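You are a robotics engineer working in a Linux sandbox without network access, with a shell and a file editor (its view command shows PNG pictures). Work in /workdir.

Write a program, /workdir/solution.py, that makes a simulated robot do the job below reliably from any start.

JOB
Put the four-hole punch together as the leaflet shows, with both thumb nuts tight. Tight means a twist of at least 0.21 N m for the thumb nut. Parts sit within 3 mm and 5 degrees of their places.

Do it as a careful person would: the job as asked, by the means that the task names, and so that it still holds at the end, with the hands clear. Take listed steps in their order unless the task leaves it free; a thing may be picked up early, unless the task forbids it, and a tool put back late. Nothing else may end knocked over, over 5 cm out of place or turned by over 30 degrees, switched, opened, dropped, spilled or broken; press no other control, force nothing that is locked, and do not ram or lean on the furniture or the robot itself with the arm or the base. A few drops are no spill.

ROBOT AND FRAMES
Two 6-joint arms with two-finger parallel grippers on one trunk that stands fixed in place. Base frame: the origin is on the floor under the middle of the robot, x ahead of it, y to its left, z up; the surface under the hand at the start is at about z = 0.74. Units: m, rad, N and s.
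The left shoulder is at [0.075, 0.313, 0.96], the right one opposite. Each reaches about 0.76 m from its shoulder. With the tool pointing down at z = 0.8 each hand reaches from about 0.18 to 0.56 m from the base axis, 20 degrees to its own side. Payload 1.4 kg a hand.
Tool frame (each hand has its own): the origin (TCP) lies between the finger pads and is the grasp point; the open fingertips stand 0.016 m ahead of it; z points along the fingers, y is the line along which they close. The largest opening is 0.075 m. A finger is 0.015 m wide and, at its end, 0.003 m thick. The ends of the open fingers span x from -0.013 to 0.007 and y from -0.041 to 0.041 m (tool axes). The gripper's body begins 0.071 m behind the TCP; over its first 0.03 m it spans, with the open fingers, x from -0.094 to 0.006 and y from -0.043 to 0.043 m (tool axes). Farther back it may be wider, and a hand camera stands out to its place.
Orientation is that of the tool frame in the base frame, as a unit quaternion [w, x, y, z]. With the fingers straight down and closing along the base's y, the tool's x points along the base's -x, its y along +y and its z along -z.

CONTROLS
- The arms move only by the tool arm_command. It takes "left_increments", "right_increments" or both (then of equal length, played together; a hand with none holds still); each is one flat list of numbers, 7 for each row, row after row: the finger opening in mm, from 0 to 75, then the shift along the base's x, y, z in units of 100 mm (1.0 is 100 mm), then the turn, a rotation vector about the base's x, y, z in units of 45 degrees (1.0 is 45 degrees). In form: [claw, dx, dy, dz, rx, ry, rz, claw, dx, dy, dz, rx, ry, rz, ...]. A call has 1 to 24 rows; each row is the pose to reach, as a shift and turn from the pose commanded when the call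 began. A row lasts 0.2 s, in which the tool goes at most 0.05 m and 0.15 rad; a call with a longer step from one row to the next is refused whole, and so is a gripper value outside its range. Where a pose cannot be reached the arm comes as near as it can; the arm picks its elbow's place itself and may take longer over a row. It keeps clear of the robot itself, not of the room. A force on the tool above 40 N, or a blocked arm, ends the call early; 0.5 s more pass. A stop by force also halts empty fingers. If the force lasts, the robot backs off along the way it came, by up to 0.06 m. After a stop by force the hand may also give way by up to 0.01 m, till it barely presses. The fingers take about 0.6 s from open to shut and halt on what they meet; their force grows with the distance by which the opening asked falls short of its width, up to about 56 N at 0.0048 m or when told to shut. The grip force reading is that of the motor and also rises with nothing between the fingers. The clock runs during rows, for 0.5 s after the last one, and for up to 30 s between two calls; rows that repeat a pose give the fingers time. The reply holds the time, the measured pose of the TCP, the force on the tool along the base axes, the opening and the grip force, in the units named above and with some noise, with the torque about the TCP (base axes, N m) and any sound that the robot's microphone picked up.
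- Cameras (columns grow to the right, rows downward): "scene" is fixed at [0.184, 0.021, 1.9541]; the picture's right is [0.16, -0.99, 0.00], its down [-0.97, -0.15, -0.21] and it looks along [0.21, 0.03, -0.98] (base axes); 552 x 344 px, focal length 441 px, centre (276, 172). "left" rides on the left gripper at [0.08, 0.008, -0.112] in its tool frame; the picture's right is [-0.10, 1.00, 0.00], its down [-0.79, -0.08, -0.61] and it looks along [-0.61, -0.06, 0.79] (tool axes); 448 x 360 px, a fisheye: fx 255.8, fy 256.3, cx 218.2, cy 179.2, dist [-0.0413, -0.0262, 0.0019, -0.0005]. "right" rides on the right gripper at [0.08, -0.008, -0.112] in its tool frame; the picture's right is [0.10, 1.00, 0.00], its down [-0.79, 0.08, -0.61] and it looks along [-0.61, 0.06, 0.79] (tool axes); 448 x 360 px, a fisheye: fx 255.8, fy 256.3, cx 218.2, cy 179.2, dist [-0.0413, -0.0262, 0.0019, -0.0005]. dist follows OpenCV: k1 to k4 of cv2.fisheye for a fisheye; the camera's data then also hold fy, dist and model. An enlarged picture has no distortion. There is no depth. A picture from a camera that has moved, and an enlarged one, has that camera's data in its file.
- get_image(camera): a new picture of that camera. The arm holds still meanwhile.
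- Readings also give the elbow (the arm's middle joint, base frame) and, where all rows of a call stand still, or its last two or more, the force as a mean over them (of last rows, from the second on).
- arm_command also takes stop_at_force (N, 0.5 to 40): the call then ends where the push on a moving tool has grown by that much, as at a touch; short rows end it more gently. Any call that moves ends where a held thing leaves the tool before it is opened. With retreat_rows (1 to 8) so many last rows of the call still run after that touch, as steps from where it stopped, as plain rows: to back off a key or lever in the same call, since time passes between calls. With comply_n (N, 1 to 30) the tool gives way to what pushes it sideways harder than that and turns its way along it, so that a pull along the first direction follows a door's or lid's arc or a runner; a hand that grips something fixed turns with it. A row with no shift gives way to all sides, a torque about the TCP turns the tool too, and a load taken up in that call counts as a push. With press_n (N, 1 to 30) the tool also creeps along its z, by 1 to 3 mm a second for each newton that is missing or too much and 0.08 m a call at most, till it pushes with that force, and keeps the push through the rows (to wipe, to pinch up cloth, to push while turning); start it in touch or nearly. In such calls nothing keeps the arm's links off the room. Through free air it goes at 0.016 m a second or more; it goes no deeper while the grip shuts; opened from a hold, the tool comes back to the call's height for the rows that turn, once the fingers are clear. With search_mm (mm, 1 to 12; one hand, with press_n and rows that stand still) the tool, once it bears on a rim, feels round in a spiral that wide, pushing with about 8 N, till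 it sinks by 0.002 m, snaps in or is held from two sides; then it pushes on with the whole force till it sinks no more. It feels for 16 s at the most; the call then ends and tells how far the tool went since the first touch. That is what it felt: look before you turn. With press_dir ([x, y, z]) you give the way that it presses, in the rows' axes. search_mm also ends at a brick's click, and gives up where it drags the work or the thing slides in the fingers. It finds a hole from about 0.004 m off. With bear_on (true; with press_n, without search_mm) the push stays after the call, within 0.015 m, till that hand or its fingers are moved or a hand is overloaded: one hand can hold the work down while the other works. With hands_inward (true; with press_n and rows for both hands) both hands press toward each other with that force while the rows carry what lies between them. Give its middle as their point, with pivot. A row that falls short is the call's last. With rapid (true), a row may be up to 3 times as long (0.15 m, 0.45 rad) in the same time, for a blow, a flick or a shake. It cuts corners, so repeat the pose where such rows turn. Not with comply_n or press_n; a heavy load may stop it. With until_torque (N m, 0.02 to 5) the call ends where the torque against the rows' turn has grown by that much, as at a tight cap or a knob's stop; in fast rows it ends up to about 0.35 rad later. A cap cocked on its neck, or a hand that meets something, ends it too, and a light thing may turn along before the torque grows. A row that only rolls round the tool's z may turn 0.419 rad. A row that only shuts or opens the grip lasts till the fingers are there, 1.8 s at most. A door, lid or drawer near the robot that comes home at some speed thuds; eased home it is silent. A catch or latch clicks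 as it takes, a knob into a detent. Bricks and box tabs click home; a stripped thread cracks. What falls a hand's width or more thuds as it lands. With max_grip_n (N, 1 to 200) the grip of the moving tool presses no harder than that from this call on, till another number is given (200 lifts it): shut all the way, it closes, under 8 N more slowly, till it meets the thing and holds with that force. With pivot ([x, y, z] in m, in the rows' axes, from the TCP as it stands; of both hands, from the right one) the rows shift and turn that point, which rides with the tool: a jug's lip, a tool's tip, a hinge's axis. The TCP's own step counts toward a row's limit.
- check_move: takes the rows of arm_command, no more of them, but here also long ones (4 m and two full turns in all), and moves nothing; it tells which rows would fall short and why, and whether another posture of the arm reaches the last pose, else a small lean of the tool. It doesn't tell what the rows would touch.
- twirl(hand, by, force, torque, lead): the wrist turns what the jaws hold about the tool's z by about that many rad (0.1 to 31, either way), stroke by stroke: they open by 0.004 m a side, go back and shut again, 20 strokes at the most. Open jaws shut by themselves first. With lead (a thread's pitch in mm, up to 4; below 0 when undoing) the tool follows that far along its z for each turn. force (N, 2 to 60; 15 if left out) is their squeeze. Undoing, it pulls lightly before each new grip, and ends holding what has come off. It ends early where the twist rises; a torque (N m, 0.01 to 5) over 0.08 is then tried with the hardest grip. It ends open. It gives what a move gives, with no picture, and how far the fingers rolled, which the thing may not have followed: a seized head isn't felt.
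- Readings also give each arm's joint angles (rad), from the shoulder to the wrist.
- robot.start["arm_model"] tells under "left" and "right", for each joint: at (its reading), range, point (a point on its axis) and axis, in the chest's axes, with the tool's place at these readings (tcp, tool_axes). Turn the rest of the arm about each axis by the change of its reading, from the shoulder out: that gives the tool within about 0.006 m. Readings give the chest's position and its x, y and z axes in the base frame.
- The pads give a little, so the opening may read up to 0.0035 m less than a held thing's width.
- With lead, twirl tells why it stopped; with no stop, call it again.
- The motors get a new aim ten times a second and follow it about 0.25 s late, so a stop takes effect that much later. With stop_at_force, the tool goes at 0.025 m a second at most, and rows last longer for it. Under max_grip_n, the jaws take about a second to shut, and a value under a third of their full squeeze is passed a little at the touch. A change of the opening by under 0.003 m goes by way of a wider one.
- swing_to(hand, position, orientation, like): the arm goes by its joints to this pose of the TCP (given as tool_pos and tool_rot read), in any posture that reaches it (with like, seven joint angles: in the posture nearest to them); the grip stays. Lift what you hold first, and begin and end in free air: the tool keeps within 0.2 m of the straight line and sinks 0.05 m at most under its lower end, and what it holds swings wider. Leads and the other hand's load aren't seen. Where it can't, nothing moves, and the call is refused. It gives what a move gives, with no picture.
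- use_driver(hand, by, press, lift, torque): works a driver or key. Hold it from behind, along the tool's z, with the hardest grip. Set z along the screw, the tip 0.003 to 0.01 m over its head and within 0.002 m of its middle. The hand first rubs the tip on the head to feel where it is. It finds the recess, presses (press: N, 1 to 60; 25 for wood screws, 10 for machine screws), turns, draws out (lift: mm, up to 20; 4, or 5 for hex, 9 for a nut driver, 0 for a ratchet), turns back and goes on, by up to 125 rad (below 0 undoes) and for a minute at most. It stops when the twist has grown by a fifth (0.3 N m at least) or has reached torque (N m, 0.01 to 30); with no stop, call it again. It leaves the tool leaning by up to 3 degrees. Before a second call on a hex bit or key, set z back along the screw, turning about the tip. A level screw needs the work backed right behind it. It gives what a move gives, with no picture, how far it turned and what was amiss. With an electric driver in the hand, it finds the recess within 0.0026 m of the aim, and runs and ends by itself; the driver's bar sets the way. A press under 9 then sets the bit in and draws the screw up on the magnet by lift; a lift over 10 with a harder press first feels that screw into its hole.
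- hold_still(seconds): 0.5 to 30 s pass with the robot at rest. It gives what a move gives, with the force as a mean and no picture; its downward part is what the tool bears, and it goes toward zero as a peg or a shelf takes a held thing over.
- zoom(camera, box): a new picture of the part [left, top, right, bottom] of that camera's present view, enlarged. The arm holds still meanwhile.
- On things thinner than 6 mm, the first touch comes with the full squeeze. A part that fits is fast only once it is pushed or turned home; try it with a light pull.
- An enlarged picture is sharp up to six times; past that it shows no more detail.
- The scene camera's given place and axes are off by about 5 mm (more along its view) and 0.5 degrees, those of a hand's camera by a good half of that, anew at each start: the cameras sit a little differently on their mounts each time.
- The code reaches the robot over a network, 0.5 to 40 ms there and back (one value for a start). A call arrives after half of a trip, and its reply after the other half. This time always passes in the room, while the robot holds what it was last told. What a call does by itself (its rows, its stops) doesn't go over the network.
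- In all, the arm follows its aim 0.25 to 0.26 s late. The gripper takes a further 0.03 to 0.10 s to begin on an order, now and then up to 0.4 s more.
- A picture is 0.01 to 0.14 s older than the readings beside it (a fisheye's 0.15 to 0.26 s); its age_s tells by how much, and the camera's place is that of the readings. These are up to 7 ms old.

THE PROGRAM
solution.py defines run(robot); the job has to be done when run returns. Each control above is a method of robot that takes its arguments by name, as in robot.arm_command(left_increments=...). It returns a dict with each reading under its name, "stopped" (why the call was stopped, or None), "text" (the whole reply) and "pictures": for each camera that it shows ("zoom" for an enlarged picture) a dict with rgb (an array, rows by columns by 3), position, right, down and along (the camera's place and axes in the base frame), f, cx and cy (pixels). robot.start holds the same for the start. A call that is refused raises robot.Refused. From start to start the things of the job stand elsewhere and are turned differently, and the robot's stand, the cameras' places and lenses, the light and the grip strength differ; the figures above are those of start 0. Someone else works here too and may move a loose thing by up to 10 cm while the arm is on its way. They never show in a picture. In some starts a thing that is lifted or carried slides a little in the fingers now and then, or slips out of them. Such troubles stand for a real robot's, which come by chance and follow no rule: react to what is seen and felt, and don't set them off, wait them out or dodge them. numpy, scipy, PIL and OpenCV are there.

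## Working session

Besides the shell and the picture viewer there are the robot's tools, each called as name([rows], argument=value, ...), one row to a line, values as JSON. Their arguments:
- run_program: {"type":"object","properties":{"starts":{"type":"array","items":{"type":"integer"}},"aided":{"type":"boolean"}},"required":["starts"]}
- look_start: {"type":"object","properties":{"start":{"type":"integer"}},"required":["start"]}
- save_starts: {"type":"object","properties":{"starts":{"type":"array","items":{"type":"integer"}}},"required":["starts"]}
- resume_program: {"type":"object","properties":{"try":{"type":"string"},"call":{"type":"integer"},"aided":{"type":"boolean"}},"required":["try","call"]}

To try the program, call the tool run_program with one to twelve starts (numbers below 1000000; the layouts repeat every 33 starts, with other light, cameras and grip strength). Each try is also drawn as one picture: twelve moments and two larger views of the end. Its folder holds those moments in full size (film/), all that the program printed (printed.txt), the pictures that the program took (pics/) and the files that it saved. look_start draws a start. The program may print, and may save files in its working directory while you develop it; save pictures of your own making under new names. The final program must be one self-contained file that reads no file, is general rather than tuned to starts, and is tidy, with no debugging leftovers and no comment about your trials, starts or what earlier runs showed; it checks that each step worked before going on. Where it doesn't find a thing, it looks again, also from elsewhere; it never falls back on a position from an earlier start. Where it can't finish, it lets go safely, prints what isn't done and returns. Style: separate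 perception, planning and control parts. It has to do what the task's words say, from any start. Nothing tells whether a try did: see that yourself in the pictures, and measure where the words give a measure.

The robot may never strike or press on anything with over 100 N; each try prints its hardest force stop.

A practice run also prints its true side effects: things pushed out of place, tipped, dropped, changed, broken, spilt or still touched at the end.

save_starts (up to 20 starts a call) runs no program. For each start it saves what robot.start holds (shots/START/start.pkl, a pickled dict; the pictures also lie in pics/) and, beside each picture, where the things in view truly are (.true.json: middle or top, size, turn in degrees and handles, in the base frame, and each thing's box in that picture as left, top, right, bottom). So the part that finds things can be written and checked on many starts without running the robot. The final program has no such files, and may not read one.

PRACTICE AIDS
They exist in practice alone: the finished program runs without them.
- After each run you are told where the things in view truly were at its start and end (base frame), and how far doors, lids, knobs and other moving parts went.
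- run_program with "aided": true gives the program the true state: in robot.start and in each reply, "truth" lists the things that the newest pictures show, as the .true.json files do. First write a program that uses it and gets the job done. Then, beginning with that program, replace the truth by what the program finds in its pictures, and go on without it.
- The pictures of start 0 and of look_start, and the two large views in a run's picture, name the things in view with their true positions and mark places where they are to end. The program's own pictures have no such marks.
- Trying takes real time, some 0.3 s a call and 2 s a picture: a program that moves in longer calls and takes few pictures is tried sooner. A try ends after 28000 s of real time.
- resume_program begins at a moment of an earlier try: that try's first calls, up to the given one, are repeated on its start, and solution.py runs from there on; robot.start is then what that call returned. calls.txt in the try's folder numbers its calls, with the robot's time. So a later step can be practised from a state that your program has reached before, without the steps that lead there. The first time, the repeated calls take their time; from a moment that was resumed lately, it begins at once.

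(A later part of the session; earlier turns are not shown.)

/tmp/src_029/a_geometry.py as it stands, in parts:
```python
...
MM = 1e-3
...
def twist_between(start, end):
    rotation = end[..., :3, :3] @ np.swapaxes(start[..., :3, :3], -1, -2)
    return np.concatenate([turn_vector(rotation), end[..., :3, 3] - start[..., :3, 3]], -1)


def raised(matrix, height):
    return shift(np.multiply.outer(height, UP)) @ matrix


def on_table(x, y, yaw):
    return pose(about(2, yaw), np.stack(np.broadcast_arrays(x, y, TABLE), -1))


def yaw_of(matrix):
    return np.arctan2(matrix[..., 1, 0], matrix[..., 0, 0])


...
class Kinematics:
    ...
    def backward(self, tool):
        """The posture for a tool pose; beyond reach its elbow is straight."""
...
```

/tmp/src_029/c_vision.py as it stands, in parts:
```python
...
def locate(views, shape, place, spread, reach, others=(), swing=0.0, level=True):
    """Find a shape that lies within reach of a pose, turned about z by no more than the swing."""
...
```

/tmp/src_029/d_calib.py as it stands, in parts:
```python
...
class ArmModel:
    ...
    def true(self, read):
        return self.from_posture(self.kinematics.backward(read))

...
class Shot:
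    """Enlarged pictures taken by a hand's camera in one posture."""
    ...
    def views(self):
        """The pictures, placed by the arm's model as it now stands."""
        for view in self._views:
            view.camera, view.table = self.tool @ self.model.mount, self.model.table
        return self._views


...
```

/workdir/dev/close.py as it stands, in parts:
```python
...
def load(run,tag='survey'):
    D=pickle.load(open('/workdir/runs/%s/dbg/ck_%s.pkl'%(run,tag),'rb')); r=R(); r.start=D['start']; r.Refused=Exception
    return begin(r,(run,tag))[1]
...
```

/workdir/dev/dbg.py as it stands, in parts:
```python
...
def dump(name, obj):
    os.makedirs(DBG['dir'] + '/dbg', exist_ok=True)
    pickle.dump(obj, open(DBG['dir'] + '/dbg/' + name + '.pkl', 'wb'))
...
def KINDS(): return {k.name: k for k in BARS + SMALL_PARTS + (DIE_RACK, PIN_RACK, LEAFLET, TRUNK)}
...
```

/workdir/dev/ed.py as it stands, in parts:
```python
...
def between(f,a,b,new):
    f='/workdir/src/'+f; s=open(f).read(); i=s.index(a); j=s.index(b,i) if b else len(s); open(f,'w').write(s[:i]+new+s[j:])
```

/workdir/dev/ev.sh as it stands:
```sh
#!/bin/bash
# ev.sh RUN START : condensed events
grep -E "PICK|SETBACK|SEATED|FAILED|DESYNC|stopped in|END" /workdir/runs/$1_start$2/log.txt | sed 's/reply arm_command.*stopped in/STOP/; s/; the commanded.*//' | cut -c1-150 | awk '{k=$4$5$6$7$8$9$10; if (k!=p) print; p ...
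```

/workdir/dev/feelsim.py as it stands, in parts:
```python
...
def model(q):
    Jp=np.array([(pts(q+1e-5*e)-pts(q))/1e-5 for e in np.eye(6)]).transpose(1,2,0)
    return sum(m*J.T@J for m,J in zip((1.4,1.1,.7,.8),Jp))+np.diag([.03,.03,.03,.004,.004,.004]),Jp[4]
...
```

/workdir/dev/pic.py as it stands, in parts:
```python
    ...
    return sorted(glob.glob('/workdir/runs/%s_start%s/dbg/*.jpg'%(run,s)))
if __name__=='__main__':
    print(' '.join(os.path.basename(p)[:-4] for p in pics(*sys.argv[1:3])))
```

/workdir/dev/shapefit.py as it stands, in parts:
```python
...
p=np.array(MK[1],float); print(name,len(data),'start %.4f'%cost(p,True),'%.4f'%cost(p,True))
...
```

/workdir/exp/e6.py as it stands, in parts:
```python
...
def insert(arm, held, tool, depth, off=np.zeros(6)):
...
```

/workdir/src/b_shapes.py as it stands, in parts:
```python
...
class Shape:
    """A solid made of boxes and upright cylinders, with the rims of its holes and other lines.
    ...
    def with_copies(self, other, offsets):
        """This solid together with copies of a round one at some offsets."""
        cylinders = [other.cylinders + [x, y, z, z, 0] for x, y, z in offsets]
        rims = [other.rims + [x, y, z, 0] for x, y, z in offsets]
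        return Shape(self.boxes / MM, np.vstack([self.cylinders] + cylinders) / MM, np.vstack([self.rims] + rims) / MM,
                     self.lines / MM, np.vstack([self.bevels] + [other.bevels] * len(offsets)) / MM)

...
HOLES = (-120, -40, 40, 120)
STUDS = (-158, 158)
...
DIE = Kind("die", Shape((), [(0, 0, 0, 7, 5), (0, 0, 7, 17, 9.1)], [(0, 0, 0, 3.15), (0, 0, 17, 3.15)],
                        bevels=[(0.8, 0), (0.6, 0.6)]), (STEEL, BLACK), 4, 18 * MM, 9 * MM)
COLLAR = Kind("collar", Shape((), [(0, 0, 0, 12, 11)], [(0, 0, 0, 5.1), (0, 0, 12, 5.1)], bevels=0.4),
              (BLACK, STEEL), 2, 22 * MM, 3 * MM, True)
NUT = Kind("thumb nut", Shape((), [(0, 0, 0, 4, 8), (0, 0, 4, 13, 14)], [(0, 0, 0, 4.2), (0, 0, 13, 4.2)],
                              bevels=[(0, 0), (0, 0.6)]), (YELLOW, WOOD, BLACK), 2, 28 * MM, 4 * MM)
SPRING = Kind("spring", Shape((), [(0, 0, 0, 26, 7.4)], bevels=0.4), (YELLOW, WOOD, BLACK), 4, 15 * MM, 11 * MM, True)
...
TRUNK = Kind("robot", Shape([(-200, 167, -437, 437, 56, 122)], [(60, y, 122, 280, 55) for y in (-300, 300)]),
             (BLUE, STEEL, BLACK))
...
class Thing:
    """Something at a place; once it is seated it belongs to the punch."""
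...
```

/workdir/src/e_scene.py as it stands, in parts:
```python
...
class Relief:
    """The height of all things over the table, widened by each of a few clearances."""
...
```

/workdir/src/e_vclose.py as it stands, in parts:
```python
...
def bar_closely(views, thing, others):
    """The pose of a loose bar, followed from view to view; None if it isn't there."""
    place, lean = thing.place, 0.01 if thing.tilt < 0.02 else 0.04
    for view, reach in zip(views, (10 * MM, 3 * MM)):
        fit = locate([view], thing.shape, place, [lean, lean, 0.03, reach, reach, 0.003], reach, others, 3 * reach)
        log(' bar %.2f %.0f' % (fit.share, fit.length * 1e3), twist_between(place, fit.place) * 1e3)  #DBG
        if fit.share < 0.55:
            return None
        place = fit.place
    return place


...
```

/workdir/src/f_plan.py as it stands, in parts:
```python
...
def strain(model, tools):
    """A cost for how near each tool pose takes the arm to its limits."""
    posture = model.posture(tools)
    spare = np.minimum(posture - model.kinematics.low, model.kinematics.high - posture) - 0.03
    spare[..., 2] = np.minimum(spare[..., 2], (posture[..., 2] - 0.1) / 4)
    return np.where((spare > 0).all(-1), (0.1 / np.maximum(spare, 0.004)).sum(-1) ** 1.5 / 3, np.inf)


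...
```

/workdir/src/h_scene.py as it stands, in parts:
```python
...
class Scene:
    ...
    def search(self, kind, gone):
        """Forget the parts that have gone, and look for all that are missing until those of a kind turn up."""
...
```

```bash
cd /workdir; cat > /tmp/t2.py <<'EOF'
import pickle,re
import sys; sys.path.insert(0,'/workdir/dev'); import lib, close
from sol import *
scene=close.load('030_start9'); R=scene.arms[1]; R.model.errors=R.model.USUAL*0; R.model.mount=R.given_mount
rel=Relief([Thing(TRUNK,on_table(0,0,0))])
out=pickle.load(open('runs/031_start9/dbg/checks.pkl','rb'))
np.set_printoptions(precision=2,suppress=True,linewidth=200)
for tag,aims,text in out:
    if tag[0]!='trunk':
        if 'body' in text: print(tag,text)
        continue
    m=re.search(r'short: row ([\d, ]+) \(row \d+: ([^;]*)',text)
    room=rel.room(R.model,raised(aims,0.001),0.03); st=strain(R.model,aims)
    mine=[i+1 for i in range(1,24) if room[i]<0 or np.isinf(st[i])]
    rows=[int(x) for x in m.group(1).split(',') if int(x)>1] if m else []
    f=rows[0] if rows else 25; g=mine[0] if mine else 25
    print('y %.2f yaw %4.0f p %.1f  robot x %.0f  mine x %.0f'%(tag[1],np.degrees(tag[2]),tag[3],296-6*(f-1),296-6*(g-1)), m.group(2)[:30] if m else '', R.kinematics.backward(aims[min(f,24)-1]), '<<<' if f<g else '')
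EOF
OMP_NUM_THREADS=1 python3 /tmp/t2.py
```

```text
y -0.30 yaw  -90 p 0.0  robot x 224  mine x 218 the arm would meet the robot's [-0.26  0.11  2.53  0.26 -0.   -1.31] <<<
y -0.30 yaw  -90 p 0.4  robot x 224  mine x 218 the arm would meet the robot's [ 0.15  0.09  2.53  0.34 -0.4  -1.73] <<<
y -0.30 yaw  -45 p 0.0  robot x 206  mine x 248 the arm would meet the robot's [-0.17  0.14  2.49  0.26 -0.   -0.61] 
y -0.30 yaw  -45 p 0.4  robot x 272  mine x 290 the arm would meet the robot's [ 0.09  0.13  2.51  0.   -0.3  -0.83] 
y -0.30 yaw    0 p 0.0  robot x 200  mine x 260 the arm would meet the robot's [-0.    0.16  2.48  0.27 -0.    0.  ] 
y -0.30 yaw    0 p 0.4  robot x 290  mine x 290 the arm would meet the robot's [-0.    0.15  2.51 -0.15  0.    0.  ] 
y -0.30 yaw   45 p 0.0  robot x 206  mine x 236 the arm would meet the robot's [ 0.17  0.14  2.49  0.26 -0.    0.61] 
y -0.30 yaw   45 p 0.4  robot x 260  mine x 278 the arm would meet the robot's [-0.09  0.09  2.55 -0.    0.3   0.84] 
y -0.30 yaw   90 p 0.0  robot x 224  mine x 218 the arm would meet the robot's [ 0.26  0.11  2.53  0.26 -0.    1.31] <<<
y -0.30 yaw   90 p 0.4  robot x 224  mine x 218 the arm would meet the robot's [-0.15  0.09  2.53  0.34  0.4   1.73] <<<
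y -0.15 yaw  -90 p 0.0  robot x 248  mine x 272 joint 6 at its end (1 is at th [ 0.51  0.25  2.35  0.31 -0.   -2.08] 
y -0.15 yaw  -45 p 0.0  robot x 206  mine x 248 the arm would meet the robot's [ 0.59  0.24  2.36  0.3  -0.   -1.38] 
y -0.15 yaw  -45 p 0.4  robot x 272  mine x 290 the arm would meet the robot's [ 0.71  0.34  2.18  0.35 -0.4  -1.49] 
y -0.15 yaw    0 p 0.0  robot x 164  mine x 260 the arm would meet the robot's [ 0.79  0.23  2.37  0.3  -0.   -0.79] 
y -0.15 yaw    0 p 0.4  robot x 290  mine x 290 the arm would meet the robot's [ 0.63  0.29  2.29 -0.   -0.23 -0.59] 
y -0.15 yaw   45 p 0.0  robot x 206  mine x 236 the arm would meet the robot's [ 0.8   0.35  2.19  0.36 -0.   -0.01] 
y -0.15 yaw   45 p 0.4  robot x 260  mine x 278 the arm would meet the robot's [ 0.63  0.2   2.42 -0.12  0.06  0.15] 
y -0.15 yaw   90 p 0.0  robot x 224  mine x 218 the arm would meet the robot's [ 0.87  0.35  2.19  0.36 -0.    0.7 ] <<<
y -0.15 yaw   90 p 0.4  robot x 224  mine x 218 the arm would meet the robot's [0.65 0.16 2.46 0.03 0.31 0.88] <<<
y -0.15 yaw  135 p 0.0  robot x 266  mine x 272 the arm would meet the robot's [ 0.8   0.34  2.2   0.36 -0.    1.55] 
y -0.15 yaw  135 p 0.4  robot x 248  mine x 248 the arm would meet the robot's [0.57 0.33 2.2  0.46 0.39 1.8 ] 
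y 0.00 yaw  -45 p 0.0  robot x 206  mine x 248 the arm would meet the robot's [ 0.99  0.53  1.88  0.49 -0.   -1.77] 
y 0.00 yaw  -45 p 0.4  robot x 272  mine x 290 the arm would meet the robot's [ 1.02  0.68  1.59  0.73 -0.39 -1.82] 
y 0.00 yaw    0 p 0.0  robot x 164  mine x 260 the arm would meet the robot's [ 1.11  0.56  1.82  0.52 -0.   -1.11] 
y 0.00 yaw    0 p 0.4  robot x 290  mine x 290 the arm would meet the robot's [ 0.97  0.59  1.76  0.32 -0.33 -0.93] 
y 0.00 yaw   45 p 0.0  robot x 206  mine x 236 the arm would meet the robot's [ 1.08  0.68  1.61  0.61 -0.   -0.29] 
y 0.00 yaw   45 p 0.4  robot x 260  mine x 278 the arm would meet the robot's [ 1.    0.5   1.94  0.07 -0.08 -0.2 ] 
y 0.00 yaw   90 p 0.0  robot x 224  mine x 218 the arm would meet the robot's [ 1.13  0.69  1.58  0.63 -0.    0.45] <<<
y 0.00 yaw   90 p 0.4  robot x 224  mine x 218 the arm would meet the robot's [1.03 0.46 2.   0.09 0.2  0.5 ] <<<
y 0.00 yaw  135 p 0.0  robot x 266  mine x 272 the arm would meet the robot's [ 1.08  0.67  1.62  0.61 -0.    1.27] 
y 0.00 yaw  135 p 0.4  robot x 248  mine x 248 the arm would meet the robot's [0.94 0.58 1.77 0.49 0.39 1.4 ] 
y 0.10 yaw  -45 p 0.0  robot x 206  mine x 248 the arm would meet the robot's [ 1.12  0.78  1.42  0.7  -0.   -1.91] 
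y 0.10 yaw  -45 p 0.4  robot x 272  mine x 290 the arm would meet the robot's [ 1.13  0.99  1.    1.06 -0.37 -1.95] 
y 0.10 yaw    0 p 0.0  robot x 164  mine x 260 the arm would meet the robot's [ 1.22  0.83  1.32  0.75 -0.   -1.22] 
y 0.10 yaw    0 p 0.4  robot x 290  mine x 290 the arm would meet the robot's [ 1.1   0.86  1.26  0.6  -0.35 -1.06] 
y 0.10 yaw   45 p 0.0  robot x 206  mine x 236 joint 4 at its end (1 is at th [ 1.18  0.97  1.04  0.89 -0.   -0.4 ] 
y 0.10 yaw   45 p 0.4  robot x 260  mine x 278 the arm would meet the robot's [ 1.13  0.74  1.49  0.29 -0.13 -0.31] 
y 0.10 yaw   90 p 0.0  robot x 224  mine x 218 joint 4 at its end (1 is at th [ 1.22  1.    0.98  0.92 -0.    0.35] <<<
y 0.10 yaw   90 p 0.4  robot x 224  mine x 218 the arm would meet the robot's [1.16 0.7  1.57 0.26 0.16 0.38] <<<
y 0.10 yaw  135 p 0.0  robot x 266  mine x 272 the arm would meet the robot's [ 1.19  0.97  1.05  0.88 -0.    1.17] 
y 0.10 yaw  135 p 0.4  robot x 248  mine x 248 the arm would meet the robot's [1.08 0.82 1.32 0.64 0.38 1.25] 
y 0.10 yaw  180 p 0.0  robot x 254  mine x 266 the arm would meet the robot's [ 1.21  0.83  1.31  0.76 -0.    1.93] 
```

```bash
cd /workdir; dev/ev.sh 030 16 | cut -c1-150 | sed -n '1,40p'; grep -n -A22 "PICK collar right \[185" runs/030_start16/log.txt | head -40 | cut -c1-260
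```

```text
   70   47  108 PICK die right [367.  -82.5 750.4] tilt 0 cost 0.5 pitch 0 final
  171   50  144 PICK die right [339.1 217.  748.9] tilt 0 cost 3.7 pitch 22 final
  316   52  209 SETBACK the die doesn't go into its seat
  360   55  267 PICK die right [ 404.  -102.   748.5] tilt 0 cost 0.6 pitch 0 final
  507   57  335 SETBACK the die doesn't go into its seat
  551   61  393 PICK die right [ 404.  -102.   748.5] tilt 0 cost 0.6 pitch 0 final
  590   63  415 PICK die right [602.2  88.1 751.3] tilt 0 cost 8.3 pitch 45 final
  629   64  437 PICK die left [337.  172.6 750. ] tilt 93 cost 10.0 pitch 34 relay
  634   64  441 SETBACK the die lies differently
  639   65  444 PICK die left [341.4 169.1 748.8] tilt 95 cost 10.9 pitch 35 relay
  671   66  462 PICK die right [ 472.  -122.   748.5] tilt 0 cost 0.8 pitch 0 final
  708   67  484 PICK paper bed right [347.3  -6.7 749.2] tilt 0 cost 13.1 pitch 30 final
  824   70  537 SETBACK the paper bed isn't down on its seat
  828   70  540 PICK paper bed right [ 376.1 -216.8  777.4] tilt 2 cost 0.6 pitch 2 final
  921   72  587 SETBACK the paper bed isn't down on its seat
  925   72  590 PICK paper bed right [ 376.7 -216.7  777. ] tilt 3 cost 0.6 pitch 3 final
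 1018   75  639 SETBACK the paper bed isn't down on its seat
 1022   75  642 PICK paper bed right [ 375.9 -217.1  777.1] tilt 3 cost 0.6 pitch 3 final
 1091   77  679 PICK collar left [440.4 227.8 746.3] tilt 0 cost 3.9 pitch 8 final
 1136   79  702 SETBACK no collar is within reach
 1175   98  753 PICK collar right [181.6 108.7 746.4] tilt 0 cost 9.8 pitch 30 final
 1203   99  760 SETBACK the fingers missed the collar
 1210   99  765 DESYNC [ 439.9  388.3 1306.5   28.5  730.3  -83.7] [-1.5  0.3  1.2  1.4 -0.  -0.1] [ 1.2  0.7  1.   1.3  0.5 -1.3]
 1243  109  815 SETBACK no collar is within reach
 1288  125  865 PICK collar right [182.  108.9 746.6] tilt 0 cost 7.3 pitch 30 final
 1309  125  872 SETBACK the fingers missed the collar
 1316  125  877 DESYNC [ 443.5  376.2 1307.6   26.3  727.8  -76. ] [-1.5  0.3  1.2  1.4 -0.  -0.1] [ 1.2  0.7  1.   1.3  0.5 -1.3]
 1349  135  927 SETBACK no collar is within reach
 1394  154  977 PICK collar right [181.8 108.7 746.4] tilt 0 cost 7.3 pitch 30 final
 1418  154  984 SETBACK the fingers missed the collar
 1424  154  989 DESYNC [ 438.9  387.4 1312.8   27.   726.   -77.8] [-1.5  0.3  1.2  1.4 -0.  -0.1] [ 1.2  0.7  1.   1.3  0.5 -1.3]
 1457  163 1039 SETBACK no collar is within reach
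 1501  186 1089 PICK collar right [ 324.5 -167.5  753.5] tilt 24 cost 8.5 pitch 0 rake
 1528  187 1093 SETBACK the collar has gone from its place
 1562  216 1145 PICK collar right [ 404.8 -183.3  755.7] tilt 30 cost 8.7 pitch 0 rake
 1594  217 1149 SETBACK the collar has gone from its place
 1629  242 1201 PICK collar right [ 381.  -178.8  755.8] tilt 29 cost 8.6 pitch 0 rake
 1657  243 1205 SETBACK the collar has gone from its place
 1692  270 1257 SETBACK no collar is within reach
 1692  270 1257 FAILED no collar is within reach
```

```bash
cd /workdir; awk '$3>=753 && $3<=765' runs/030_start16/log.txt | cut -c1-220; awk '$3>=144 && $3<=209' runs/030_start16/log.txt | grep -v "joints allow" | cut -c1-190 | head -40; ls runs/030_start16/dbg | grep pre | sed -n '24,40p' | tr '\n' ' '
```

```text
 1175   83  753 blob 0.57 [ 226. -176.   43.] 4 -- collar t0 25 c0.04 e1.00 | collar t83 -49 c0.05 e0.22 | collar t98 -78 c0.05 e0.20
 1175   85  753 blob 0.52 [ 493. -194.   17.] 4 -- collar t31 83 c0.15 e0.45 | collar t21 52 c0.14 e0.32 | collar t89 51 c0.13 e0.40
 1175   87  753 blob 0.51 [ 235. -152.   23.] 4 -- collar t0 56 c0.14 e0.23 | collar t26 36 c0.14 e0.23 | collar t24 28 c0.16 e0.25
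 1175   87  753 blob 0.49 [ 856. -533.   23.] 4 -- collar t0 -108 c-0.14 e0.29
 1175   87  753 blob 0.49 [ 856. -605.   23.] 4 -- collar t0 -265 c-0.33 e0.27
 1175   89  753 blob 0.49 [ 373. -179.   23.] 4 OK collar t28 113 c0.17 e0.45 | collar t89 77 c0.13 e0.50 | collar t91 75 c0.13 e0.51
 1175   89  753 blob 0.48 [ 856. -641.   23.] 4 -- collar t0 -234 c-0.30 e0.29
 1175   91  753 blob 0.47 [ 265. -158.   23.] 4 -- collar t25 42 c0.12 e0.33 | collar t23 36 c0.15 e0.27 | collar t0 15 c0.14 e0.21
 1175   91  753 blob 0.46 [ 172. -428.   43.] 3 -- collar t0 -361 c-0.33 e0.10
 1175   93  753 blob 0.46 [ 283. -161.   23.] 4 -- collar t23 62 c0.18 e0.31 | collar t85 57 c0.14 e0.34 | collar t26 57 c0.16 e0.32
 1175   93  753 blob 0.46 [ 157. -170.   12.] 2 -- collar t0 12 c0.18 e0.02
 1175   93  753 blob 0.45 [ 856. -506.   23.] 4 -- collar t0 -50 c-0.05 e0.24
 1175   96  753 blob 0.45 [ 313. -167.   23.] 4 -- collar t0 55 c0.14 e0.26 | collar t21 48 c0.11 e0.35 | collar t81 48 c0.12 e0.37
 1175   96  753 blob 0.45 [ 856. -563.   23.] 4 -- collar t0 -186 c-0.26 e0.27
 1175   96  753 blob 0.44 [ 856. -578.   23.] 4 -- collar t0 -213 c-0.27 e0.27
 1175   96  753 blob 0.44 [ 856. -683.   23.] 4 -- collar t0 -245 c-0.31 e0.30
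 1175   96  753 blob 0.43 [ 787. -494.   61.] 3 -- collar t0 -11 c0.00 e0.13
 1175   98  753 blob 0.42 [ 406. -185.   23.] 4 -- collar t91 53 c0.11 e0.46 | collar t88 52 c0.11 e0.43 | collar t17 46 c0.14 e0.35
 1175   98  753 blob 0.42 [181.  82.  61.] 3 -- collar t0 54 c0.47 e0.15
 1175   98  753 blob 0.42 [184. 103.  23.] 3 OK collar t0 772 c1.00 e0.59
 1175   98  753 found collar [181.6 108.7 746.4] tilt 0 truth [185. 100. 746.] tilt 0 yaw 155.0 err [-3.4  8.7  0.4]
 1175   98  753 PICK collar right [181.6 108.7 746.4] tilt 0 cost 9.8 pitch 30 final
 1197   98  754   reply arm_command ["right joints allow a turn about the tool's z of: [0.0, 0.0]"]
 1199   99  756   reply arm_command ["right joints allow a turn about the tool's z of: [0.0, 0.0]"]
 1199   99  757  close 670 c1.00 e0.71 [0.  0.  7.1 0. ]
 1199   99  757  fit 0.94 [-5.9  5.  -0.   0.   0.7  1.7]
 1199   99  757  delta [-7.   4.8  0.  -0.1 -1.4  3.7] truth [185. 100. 746.] tilt 0 yaw 155.0 err [-3.4  7.4  4.1]
 1200   99  758   reply arm_command ["right hand out of reach, approached as far as the arm can: row 3 (row 3: the arm would meet the robot's body; short by 0.011 m and 0.0 rad)", "right joints allow a turn about the too
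 1202   99  759   reply arm_command ["right joints allow a turn about the tool's z of: [0.175, -0.349]"]
 1203   99  760   reply arm_command ["right joints allow a turn about the tool's z of: [0.873, -1.92]"]
 1203   99  760  closed 0.0001 41.9 miss [ -4.    5.    0.8   0.3  -0.9 -42.7]
 1203   99  760 SETBACK the fingers missed the collar
 1205   99  761   reply arm_command ["right joints allow a turn about the tool's z of: [0.873, -2.269]"]
 1206   99  762   reply arm_command ["right joints allow a turn about the tool's z of: [0.0, -0.175]"]
 1208   99  763   reply arm_command ["right joints allow a turn about the tool's z of: [0.873, 0.0]"]
 1208   99  764   reply arm_command ['right hand out of reach, approached as far as the arm can: row 1 (row 1: joint 4 at its end (1 is at the shoulder); short by 0.019 m and 0.0 rad)', "right joints allow a turn about t
 1210   99  765   reply arm_command ["right joints allow a turn about the tool's z of: [0.698, -3.491]"]
 1210   99  765 DESYNC [ 439.9  388.3 1306.5   28.5  730.3  -83.7] [-1.5  0.3  1.2  1.4 -0.  -0.1] [ 1.2  0.7  1.   1.3  0.5 -1.3]
  171   48  144  ref 0.91 512 [ 0.7  2.3  0.1 -0.2 -0.2  2.4] sd [2.  1.9 0.9 0.1 0.1 0.3]
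  171   48  144  done 0.77 [ 1.6  7.7  0.  -0.3  0.4 -0.1] [-0.1 -0.1] truth [ 257. -207.  759.] tilt 0 yaw -156.0 err [-0.2  6.8  2. ]
  171   48  144 SEATED die 120
  171   50  144 PICK die right [339.1 217.  748.9] tilt 0 cost 3.7 pitch 22 final
  179   50  148  close 278 c0.55 e0.50 [0. 6. 0. 0.]
  179   50  148  fit 0.80 [ 2.4 -1.4  0.  -0.6 -1.2  0.9]
  179   50  148  delta [ 4.8 -5.  -0.  -2.4  6.6  4.5] truth [337. 212. 748.] tilt 0 yaw -122.0 err [-0.3 11.6  5.4]
  186   50  151  closed 0.016 54.9 miss [-1.   1.9 -0.7  0.3 -0.7  2.9]
  188   50  153  held [ 2.9 -0.  14.7] [ 1.9  3.  -3.1  1.7  0.  -2.9] 0.95 truth [336. 213. 782.] tilt 1 yaw -121.0 err [-0.7  9.2  7.4]
  193   50  155  held [ 4.6  0.  11.8] [ 1.1 -1.1 -1.8  0.2 -0.  -0.4] 0.90 truth [ 335. -224.  784.] tilt 1 yaw -155.0 err [0.4 5.2 1.4]
  193   51  156  ref 0.88 1182 [-2.3  4.8  0.8  0.5  1.3  3. ] sd [1.9 1.2 0.7 0.1 0.1 0.1]
  196   51  158   gap [5.9 5.9] [-3.9  1.1 -1.2  8.8 -7.3  5.9] [-1.0, -1.0, 9.2]
  198   51  159   sound [-1.1 -1.1] ray [ 57.1  40.9 -71.2] slide [-0.2 -0.1]
  202   51  160   settled [-2.2  3.6 -3.  -1.9  0.2 11.7]
  204   51  161   gap [4.5 4.5] [-0.5 -5.6 -2.3  0.1 -0.   4.5] [-3.6, -1.4, 10.4]
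  216   51  164   gap [3.9 3.9] [ 2.2 -0.3  2.1 -0.1  1.1  3.9] [-2.5, -1.4, 14.7]
  218   51  166  held [ 4.8  0.  11.4] [ 0.8 -0.2 -1.4 -0.  -0.   0. ] 0.91 truth [ 333. -223.  782.] tilt 0 yaw -155.0 err [0.4 6.5 1.5]
  218   51  167  ref 0.89 1131 [-1.3 -0.   2.5  0.4  0.7  1.3] sd [1.9 1.2 0.7 0.1 0.1 0.1]
  221   51  169   gap [5.7 5.7] [-2.4  2.8 -3.1  7.6 -6.7  5.7] [-2.2, -0.4, 8.3]
  222   51  170   sound [-1.3 -1.3] ray [ 57.1  41.  -71.1] slide [-0.1 -0.1]
  227   51  171   settled [ 4.1  1.  -1.4  1.   0.4 12.6]
  228   51  172   gap [4.4 4.4] [ 4.2  0.7 -1.4 -0.2  0.4  4.4] [-3.9, -2.3, 9.7]
  240   51  175   gap [4.1 4.1] [ 5.9  4.7 -3.5 -0.7 -0.4  4.1] [-2.7, 0.0, 16.8]
  242   51  177  held [ 4.8  0.  11.5] [ 0.2  0.9 -0.3 -0.1 -0.   0.2] 0.88 truth [ 334. -223.  783.] tilt 0 yaw -155.0 err [0.4 6.  1.3]
  242   51  178  ref 0.89 1129 [-0.8 -0.2 -1.1  0.1 -0.6  1.4] sd [1.9 1.2 0.7 0.1 0.1 0.1]
  246   51  180   gap [5.5 5.5] [-1.1 -1.3 -6.4  9.5 -7.5  5.5] [-2.4, 0.0, 8.8]
  247   51  181   sound [-1.5 -1.5] ray [ 57.2  41.1 -71. ] slide [-0. -0.]
  252   51  182   settled [ 4.8  1.7 -3.7 -1.8 -1.2 12.6]
  253   51  183   gap [6.5 6.5] [ 4.6  1.6 -3.7 -3.9 -0.1  6.6] [-4.1, -0.9, 14.5]
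  265   51  186   gap [6.6 6.6] [ 0.3 -3.8  0.  -4.1 -0.4  6.7] [-2.6, -1.1, 15.8]
  267   51  188  held [ 4.7 -0.  11.7] [ 0.6  0.6 -0.9  0.1 -0.  -0.2] 0.87 truth [ 331. -225.  784.] tilt 0 yaw -155.0 err [0.3 5.7 1.2]
  267   51  189  ref 0.88 1105 [-0.1  0.4 -0.  -0.2  0.2  1.5] sd [1.9 1.2 0.7 0.1 0.1 0.1]
  270   51  191   gap [5.4 5.4] [-2.   3.1 -0.5  8.7 -7.2  5.4] [-3.1, -1.5, 10.0]
  272   51  192   sound [-1.6 -1.6] ray [ 57.2  41.2 -70.9] slide [0. 0.]
  276   51  193   settled [-0.9  5.   1.9 -5.3  0.3 11.9]
  278   51  194   gap [6.7 6.7] [-1.5  1.  -0.2 -4.9 -0.7  6.8] [-3.4, -1.4, 13.5]
  290   51  197   gap [4.4 4.4] [  0.7 -11.9   0.8  -0.7   0.9   4.4] [-2.4, -2.2, 10.7]
  291   51  199  held [ 4.8 -0.  11.5] [ 0.2  1.4 -0.3 -0.  -0.   0.1] 0.88 truth [ 333. -223.  783.] tilt 0 yaw -155.0 err [0.4 6.1 0.7]
  291   52  200  ref 0.88 1127 [ 0.5 -0.5  0.3  0.1  0.   1.4] sd [1.9 1.2 0.7 0.1 0.1 0.1]
  295   52  202   gap [5.4 5.4] [-0.4 -0.1 -4.2  9.  -8.6  5.4] [-2.8, -1.1, 9.1]
pre0045.pkl pre0051.pkl pre0052.pkl pre0055.pkl pre0061.pkl pre0080.pkl pre0098.pkl pre0117.pkl pre0130.pkl pre0137.pkl pre0140.pkl pre0143.pkl pre0146.pkl pre0148.pkl pre0150.pkl 
```

```bash
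cd /workdir; cat dev/shapefit.py | head -40; python3 - <<'EOF'
import json,glob
T=json.load(open(glob.glob('/workdir/shots/0/pics/*scene.true.json')[0] if glob.glob('/workdir/shots/0/pics/*scene.true.json') else glob.glob('/workdir/shots/0/**/*.true.json',recursive=True)[0]))
T=T if isinstance(T,list) else T.get('things',T)
seen=set()
for t in T:
    if t['name'] not in seen: seen.add(t['name']); print({k:v for k,v in t.items() if k!='box'})
EOF
python3 - <<'EOF'
import json
Q=json.load(open('/workdir/dev/starts.json'))
import numpy as np
print([ (s,round(min(p[0] for p in Q[s]),3),round(max(p[0] for p in Q[s]),3)) for s in Q])
EOF
ls runs/030_start9/dbg | grep -E "ref.*pkl" | tr '\n' ' '
```

```text
import sys; sys.path.insert(0,'/workdir/dev'); import lib, close
from sol import *
from scipy.optimize import minimize
name=sys.argv[1]
MK={'die':(lambda p:Shape((),[(0,0,0,p[0],p[1]),(0,0,p[0],17,9)],[(0,0,17,p[2])],bevels=[(p[3],0),(p[4],p[5])]),[7,5,3.15,.8,.6,.6]),
'collar':(lambda p:Shape((),[(0,0,0,p[0],11)],[(0,0,p[0],p[1])],bevels=p[2]),[12,4.8,.4]),
'pin':(lambda p:Shape((),[(0,0,0,p[0],p[1]),(0,0,p[0],49,8)],bevels=[(p[2],0),(p[3],p[4])]),[37,3,1,.4,1.3]),
'thumb_nut':(lambda p:Shape((),[(0,0,0,p[0],8),(0,0,p[0],13,14)],[(0,0,13,p[1])],bevels=[(0,0),(0,p[2])]),[4,4,.6]),
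'spring':(lambda p:Shape((),[(0,0,0,p[0],7.5)],[(0,0,p[0]-.5,p[2])],bevels=p[1]),[26,.4,5.8])}[name]
data=[]
for s in (0,2,16,18):
    run='021_start%d'%s; scene=close.load(run)
    for side,i,post,op,pics,truth,tool in pickle.load(open('/workdir/runs/%s/dbg/close.pkl'%run,'rb')):
        arm=[a for a in scene.arms if a.side==side][0]; t=scene.things[i]
        if t.kind.name!=name.replace('_',' ') or t.tilt>.1: continue
        V=Shot(arm.model,post,op,pics).views(); I=Inspection(V,scene.besides(t))
        g=I.with_axis(t.kind,UP,carry(t.place,[0,0,t.shape.cylinders[-1,2:4].mean()]))
        if g: g=I.polish(g,.01)
        if g and g.edges>.45: data.append((V,g.thing.place,t.place,s))
SP=[.01]*3+[.01]*3
def cost(p,verbose=False):
    sh=MK[0](np.abs(p)); tot=[]
    for k,(V,P,P0,s) in enumerate(data):
        f=refine(V,sh,P,SP,1*MM); tr=Trace.of(V[0],sh,f.place); size=V[0].pixel_size(P[:3,3])
        o,st=V[0].nearest_edges(tr.pixels,tr.normals,4); ok=st>V[0].faint
        tot.append(np.average(np.where(ok,np.minimum(np.abs(o)*size/MM,.4),.4),weights=tr.lengths))
        if verbose: data[k]=(V,f.place,P0,s)
    return np.mean(tot)
p=np.array(MK[1],float); print(name,len(data),'start %.4f'%cost(p,True),'%.4f'%cost(p,True))
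for step in (.3,.15,.15):
    for i in range(len(p)):
        c=[cost(p+d*step*np.eye(len(p))[i]) for d in (-2,-1,0,1,2)]; p[i]+=(np.argmin(c)-2)*step
    print(np.round(p,2).tolist(),'%.4f'%cost(p,True))
print(' height',np.array([P[2,3]-TABLE for V,P,P0,s in data])*1e3); print(' start ',np.array([s for V,P,P0,s in data])*1.)
for V,P,P0,s in data[:4]: show('f',V,[Thing(Kind('x',MK[0](np.abs(p)),()),P)])
{'name': 'punch base', 'centre': [0.465, 0.05, 0.773], 'size': [0.36, 0.09, 0.066], 'yaw': -90.0, 'tilt': 0, 'foot_top_z': [0.74, 0.806]}
{'name': 'punch die', 'centre': [0.292, 0.477, 0.748], 'size': [0.018, 0.017, 0.017], 'yaw': -42.0, 'tilt': 0, 'foot_top_z': [0.74, 0.757]}
{'name': 'return spring', 'centre': [0.594, 0.162, 0.753], 'size': [0.016, 0.015, 0.026], 'yaw': 103.0, 'tilt': 0, 'foot_top_z': [0.74, 0.766]}
{'name': 'punch pin', 'centre': [0.56, -0.395, 0.75], 'size': [0.016, 0.016, 0.049], 'yaw': -21.0, 'tilt': 73, 'foot_top_z': [0.732, 0.768]}
{'name': 'spacer collar', 'centre': [0.387, 0.497, 0.746], 'size': [0.022, 0.021, 0.012], 'yaw': 69.0, 'tilt': 0, 'foot_top_z': [0.74, 0.752]}
{'name': 'paper bed', 'centre': [0.457, 0.293, 0.749], 'size': [0.344, 0.058, 0.019], 'yaw': 0.0, 'tilt': 0, 'foot_top_z': [0.74, 0.759]}
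[('0', 0.292, 0.69), ('1', 0.182, 0.642), ('2', 0.238, 0.691), ('3', 0.268, 0.665), ('4', 0.302, 0.704), ('5', 0.278, 0.689), ('6', 0.206, 0.667), ('7', 0.305, 0.762), ('8', 0.324, 0.768), ('9', 0.293, 0.69), ('10', 0.205, 0.621), ('11', 0.292, 0.741), ('12', 0.293, 0.646), ('13', 0.307, 0.696), ('14', 0.18, 0.652), ('15', 0.287, 0.679), ('16', 0.185, 0.638), ('17', 0.316, 0.785), ('18', 0.416, 0.658), ('19', 0.283, 0.723)]
ref0004.pkl ref0005.pkl ref0010.pkl ref0011.pkl ref0018.pkl ref0019.pkl ref0024.pkl ref0025.pkl ref0029.pkl ref0035.pkl ref0040.pkl ref0041.pkl ref0046.pkl ref0047.pkl ref0051.pkl ref0053.pkl ref0057.pkl ref0065.pkl ref0066.pkl ref0074.pkl ref0075.pkl ref0080.pkl ref0081.pkl ref0086.pkl ref0088.pkl ref0089.pkl ref0094.pkl ref0096.pkl ref0098.pkl ref0100.pkl ref0101.pkl ref0106.pkl ref0108.pkl ref0110.pkl ref0112.pkl ref0114.pkl ref0115.pkl ref0117.pkl 
```

```bash
cd /workdir; cat > /tmp/t4.py <<'EOF'
import sys; sys.path.insert(0,'/workdir/dev'); import lib
from sol import *
ims=[]
for s,n in ((9,'ref0029'),(9,'ref0040'),(9,'ref0065'),(9,'ref0080'),(5,'ref0056'),(12,'ref0078')):
    D=pickle.load(open('runs/030_start%d/dbg/%s.pkl'%(s,n),'rb')); im=np.array(D['shots'][0][3][0]['rgb']); print(im.shape,D['kind']); ims.append(im)
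cv2.imwrite('/tmp/a.png',np.vstack([np.hstack(ims[:3]),np.hstack(ims[3:])])[:,:,::-1])
EOF
python3 /tmp/t4.py
```

```text
(448, 448, 3) paper bed
(448, 448, 3) collar
(448, 448, 3) thumb nut
(448, 448, 3) spring
(448, 448, 3) guide bar
(448, 448, 3) collar
```

View /tmp/a.png

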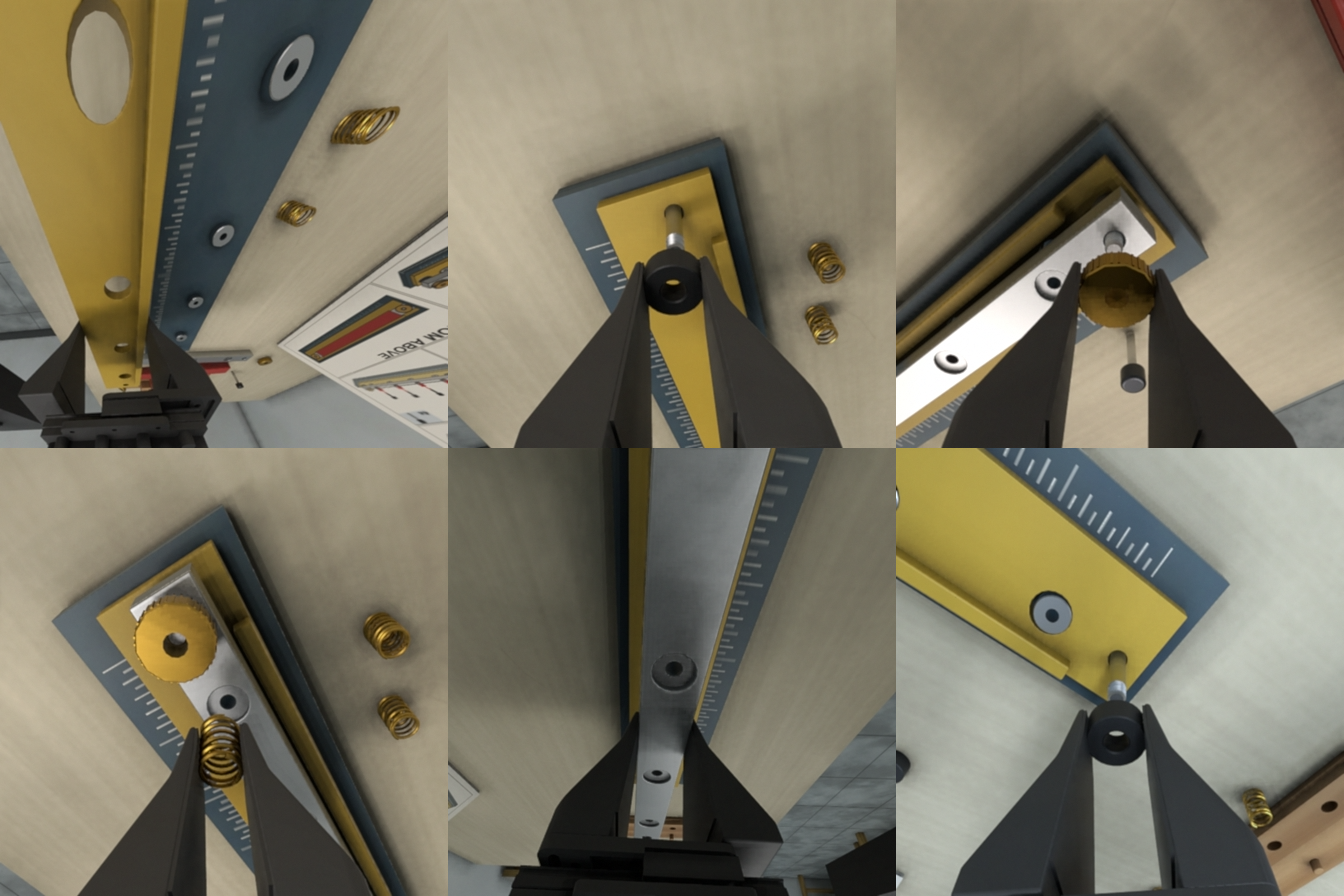

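```bash
cd /workdir; cp -r src /tmp/src_030; cd dev; cat ed.py; python3 - <<'EOF'
from ed import *
between('b_shapes.py','    def with_copies(','    @staticmethod\n    def _line','''    @classmethod
    def joined(cls, shapes, offsets):
        """One solid made of several, each shifted by its offset."""
        parts = [(shape.boxes + offset[:, None], shape.cylinders + np.r_[offset, offset[2], 0],
                  shape.rims + np.r_[offset, 0], shape.lines + offset, shape.bevels)
                 for shape, offset in zip(shapes, np.array(offsets, float))]
        return cls(*(np.concatenate(part) / MM for part in zip(*parts)))

''')
EOF
cd ..; sed -n 18,34p src/b_shapes.py; cat > dev/dims.py <<'EOF'
import sys,glob; sys.path.insert(0,'/workdir/dev'); import lib, close
from sol import *
np.set_printoptions(precision=2,suppress=True,linewidth=200)
P0=dict(bx=180,by0=-58,by1=32,bz0=0,bz1=18,sr=3.95,sz=66,hr=5.3,ex=172,ey0=-36,ey1=22,ez=10,fx=140,fy=14.3,fz=18.5,er=9.85,esr=4.8,gx=172,gy=13,gz=16,cr=9,cd=3,gr=3.3,gsr=4.8)
def shapes(p):
    return dict(base=Shape([(-p['bx'],p['bx'],p['by0'],p['by1'],p['bz0'],p['bz1'])],[(x,0,18,p['sz'],p['sr']) for x in STUDS],[(x,0,p['bz1'],p['hr']) for x in HOLES]),
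     bed=Shape([(-p['ex'],p['ex'],p['ey0'],p['ey1'],0,p['ez']),(-p['fx'],p['fx'],p['fy'],p['ey1'],p['ez'],p['fz'])],(),[(x,0,p['ez'],p['er']) for x in HOLES]+[(x,0,p['ez'],p['esr']) for x in STUDS]),
     guide=Shape([(-p['gx'],p['gx'],-p['gy'],p['gy'],0,p['gz'])],(),[(x,0,p['gz'],p['cr']) for x in HOLES]+[(x,0,p['gz']-p['cd'],p['gr']) for x in HOLES]+[(x,0,p['gz'],p['gsr']) for x in STUDS]))
ORDER=['die','paper bed','collar','guide bar','thumb nut','spring','pin']
def composite(p,kind):
    S=shapes(p); k=ORDER.index(kind); L=[(S['base'],(0,0,0))]
    if k>0: L+=[(DIE.shape,(x,0,11)) for x in HOLES]
    if k>1: L+=[(S['bed'],(0,0,18))]
    if k>2: L+=[(COLLAR.shape,(x,0,28)) for x in STUDS]
    if k>3: L+=[(S['guide'],(0,0,40))]
    if k>4: L+=[(NUT.shape,(x,0,56)) for x in STUDS]
    if k>5: L+=[(SPRING.shape,(x,0,53)) for x in HOLES]
    return Shape.joined([s for s,_ in L],[np.array(o)*MM for _,o in L])
def load(starts,kinds,every=1):
    data=[]
    for s in starts:
        scene=close.load('030_start%d'%s); K=KINDS()
        for f in sorted(glob.glob('/workdir/runs/030_start%d/dbg/ref*.pkl'%s))[::every]:
            D=pickle.load(open(f,'rb')); left,post,op,pics=D['shots'][0]
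            if D['kind'] not in kinds or post[2]<.5: continue
            place=D['place'].copy(); place=on_table(*place[:2,3],yaw_of(place))
            data.append([Shot(scene.arms[0 if left else 1].model,post,op,pics).views(),place,[Thing(K[n],q) for n,q in D['hiding']],D['kind'],'%d:%s'%(s,f[-8:-4])])
    return data
SP=[.005,.005,.01,.005,.005,.003]
if __name__=='__main__':
    data=load((0,3,5,7,9,12),('die','collar','thumb nut','spring'),3)
    keep=[]
    for d in data:
        f=locate(d[0],composite(P0,d[3]),d[1],SP,6*MM,d[2])
        print(d[4],d[3],'%.2f %.0f'%(f.share,f.length*1e3),twist_between(d[1],f.place)*1e3,flush=True)
        if f.share>.6: d[1]=f.place; keep.append(d)
    pickle.dump([(d[4],d[1]) for d in keep],open('/tmp/dims.pkl','wb'))
EOF
time OMP_NUM_THREADS=1 python3 dev/dims.py | tail -75
```

```text
def sub(f,a,b):
    f='/workdir/src/'+f; s=open(f).read(); assert s.count(a)==1,(f,s.count(a),a); open(f,'w').write(s.replace(a,b))
def between(f,a,b,new):
    f='/workdir/src/'+f; s=open(f).read(); i=s.index(a); j=s.index(b,i) if b else len(s); open(f,'w').write(s[:i]+new+s[j:])
    @classmethod
    def joined(cls, shapes, offsets):
        """One solid made of several, each shifted by its offset."""
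        parts = [(shape.boxes + offset[:, None], shape.cylinders + np.r_[offset, offset[2], 0],
                  shape.rims + np.r_[offset, 0], shape.lines + offset, shape.bevels)
                 for shape, offset in zip(shapes, np.array(offsets, float))]
        return cls(*(np.concatenate(part) / MM for part in zip(*parts)))

    @staticmethod
    def _line(start, end):
        count = int(3 * np.sqrt(np.linalg.norm(end - start) / MM)) + 1
        points = start + np.outer((np.arange(count) + 0.5) / count, np.subtract(end, start))
        return points, np.tile(np.subtract(end, start) / count, (count, 1))

    @staticmethod
    def _circle(x, y, z, radius):
        count = int(np.clip(radius / MM * 5, 20, 48))
0:0006 die 0.91 522 [-2.28  3.89 -2.5   1.02 -1.26  0.02]
0:0013 die 0.92 346 [ -1.   -13.32   0.3    0.61   0.74   0.11]
0:0022 die 0.91 731 [-5.47 27.7  -4.59 -1.13 -2.98 -0.81]
0:0033 die 0.65 729 [6.25 0.14 1.02 0.19 1.32 1.07]
0:0039 die 0.78 652 [10.15 14.85 -0.8  -0.14 -0.28  1.36]
0:0049 die 0.88 587 [ 8.97 16.35  0.72 -1.11  0.81  1.31]
0:0073 collar 0.80 783 [-1.7  -1.61 -1.02 -0.27 -3.19  0.28]
0:0183 thumb nut 0.97 877 [ 2.58 18.44 -0.93 -0.61 -0.96 -0.78]
0:0190 thumb nut 0.78 1099 [-5.85  7.53  1.03 -2.37 -0.23  0.43]
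0:0204 spring 0.82 1460 [-2.82  2.35 -8.66 -0.06  1.12 -0.46]
0:0211 spring 0.75 2159 [-2.82 13.88  5.46 -0.87  0.75  2.11]
0:0231 spring 0.92 1044 [-6.41  5.8  -4.71 -0.04  2.49  0.26]
0:0238 spring 0.95 754 [-4.36  9.06  6.06 -0.45  0.65  2.57]
3:0004 die 0.91 502 [-3.48  0.57 -1.89 -0.3  -1.65 -0.15]
3:0011 die 0.92 319 [ -0.16 -15.42   0.31   0.26   0.57  -0.83]
3:0022 die 0.78 563 [-5.9  -3.1   3.27 -1.53 -3.44 -0.72]
3:0065 thumb nut 0.62 1954 [-12.08  11.85   3.76  -5.12  -0.67  -1.22]
5:0004 die 0.93 525 [-8.65  7.85 -2.16  0.27 -1.01  1.07]
5:0014 die 0.98 475 [ -9.13 -17.71   4.13   3.88  -4.24  -2.33]
5:0025 die 0.83 627 [-13.6   -3.98   1.97   0.07  -4.9   -2.09]
5:0047 collar 0.82 1080 [-9.51 -3.67  7.7  -0.82 -3.63 -0.76]
5:0068 thumb nut 0.80 1818 [ 1.01 13.93  8.48 -0.99  1.88 -2.37]
5:0078 thumb nut 0.70 640 [ 8.18 26.79 -3.72 -1.86 -1.   -1.43]
5:0089 spring 0.76 1435 [ 2.56 28.08 -5.98 -0.65 -0.99 -0.05]
5:0104 spring 0.82 1326 [ 1.4  -3.74  0.76  2.64  0.68 -1.39]
5:0115 spring 0.86 1308 [ 0.   13.88  4.59 -2.61  1.22 -1.59]
5:0123 spring 0.83 1979 [-5.71 -8.81  7.51 -2.29  1.03  0.69]
5:0129 spring 0.84 2018 [ -9.46 -11.03  15.29  -3.25   1.65   0.04]
7:0006 die 0.86 500 [-4.81  1.93  0.42  2.33 -0.94  1.58]
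7:0014 die 1.00 562 [ 5.27 -4.68  0.76  7.11 -1.64 -0.85]
7:0021 die 0.91 612 [-5.67 -3.39  2.71  2.02 -0.64 -1.42]
7:0045 collar 0.87 901 [  1.76 -10.88   1.38   0.44   2.05  -2.01]
9:0004 die 0.86 762 [-2.1  15.84 -0.51  0.35 -0.04  0.42]
9:0011 die 0.87 316 [-0.01 -5.19  3.02 -0.96  1.43  0.42]
9:0024 die 0.81 875 [-11.45  -5.22   1.63  -0.95  -3.37  -1.05]
9:0046 collar 0.83 911 [-8.74  4.04  3.77 -0.84 -3.33 -1.01]
9:0066 thumb nut 0.60 1467 [ 2.59 23.78 -1.05 -1.26  1.78  1.88]
9:0080 spring 0.70 2434 [-0.11 11.12 -2.16 -0.3  -1.21  0.51]
9:0088 spring 0.81 2125 [ -7.47 -15.87   1.37  -1.27   1.14  -0.29]
9:0096 spring 0.69 2040 [-2.12  0.62  2.54 -1.22 -0.8  -2.83]
9:0101 spring 0.70 1397 [-0.26  0.87  2.87 -1.41 -1.63 -3.06]
9:0110 spring 0.76 1992 [-14.2   -7.75   1.1   -0.94   0.05  -1.56]
12:0004 die 0.67 494 [ 5.75  9.41 -1.57  0.91  0.04 -0.69]
12:0011 die 0.97 238 [-0.29  0.07  0.22  0.11  0.72  0.56]
12:0022 die 0.75 538 [-7.7  -2.8   0.42 -0.38 -3.4  -0.5 ]
12:0084 collar 0.91 983 [-5.59 -7.6   8.96 -0.41 -3.53 -0.73]
12:0100 thumb nut 0.67 1516 [ -0.07 -13.58   0.95   0.28   1.95   7.39]
12:0112 thumb nut 0.72 886 [ 2.69 17.5   0.37 -0.14 -0.05 -0.65]
12:0119 spring 0.66 2099 [-0.04 16.11 -1.43 -0.79  0.19  1.58]
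12:0130 spring 0.72 1897 [11.94  5.14  7.05 -1.5  -0.65  3.65]
12:0140 spring 0.63 1654 [-5.57 16.02  1.31 -2.38  0.2  -1.69]
real	0m7.090s
user	0m6.521s
sys	0m0.561s
```

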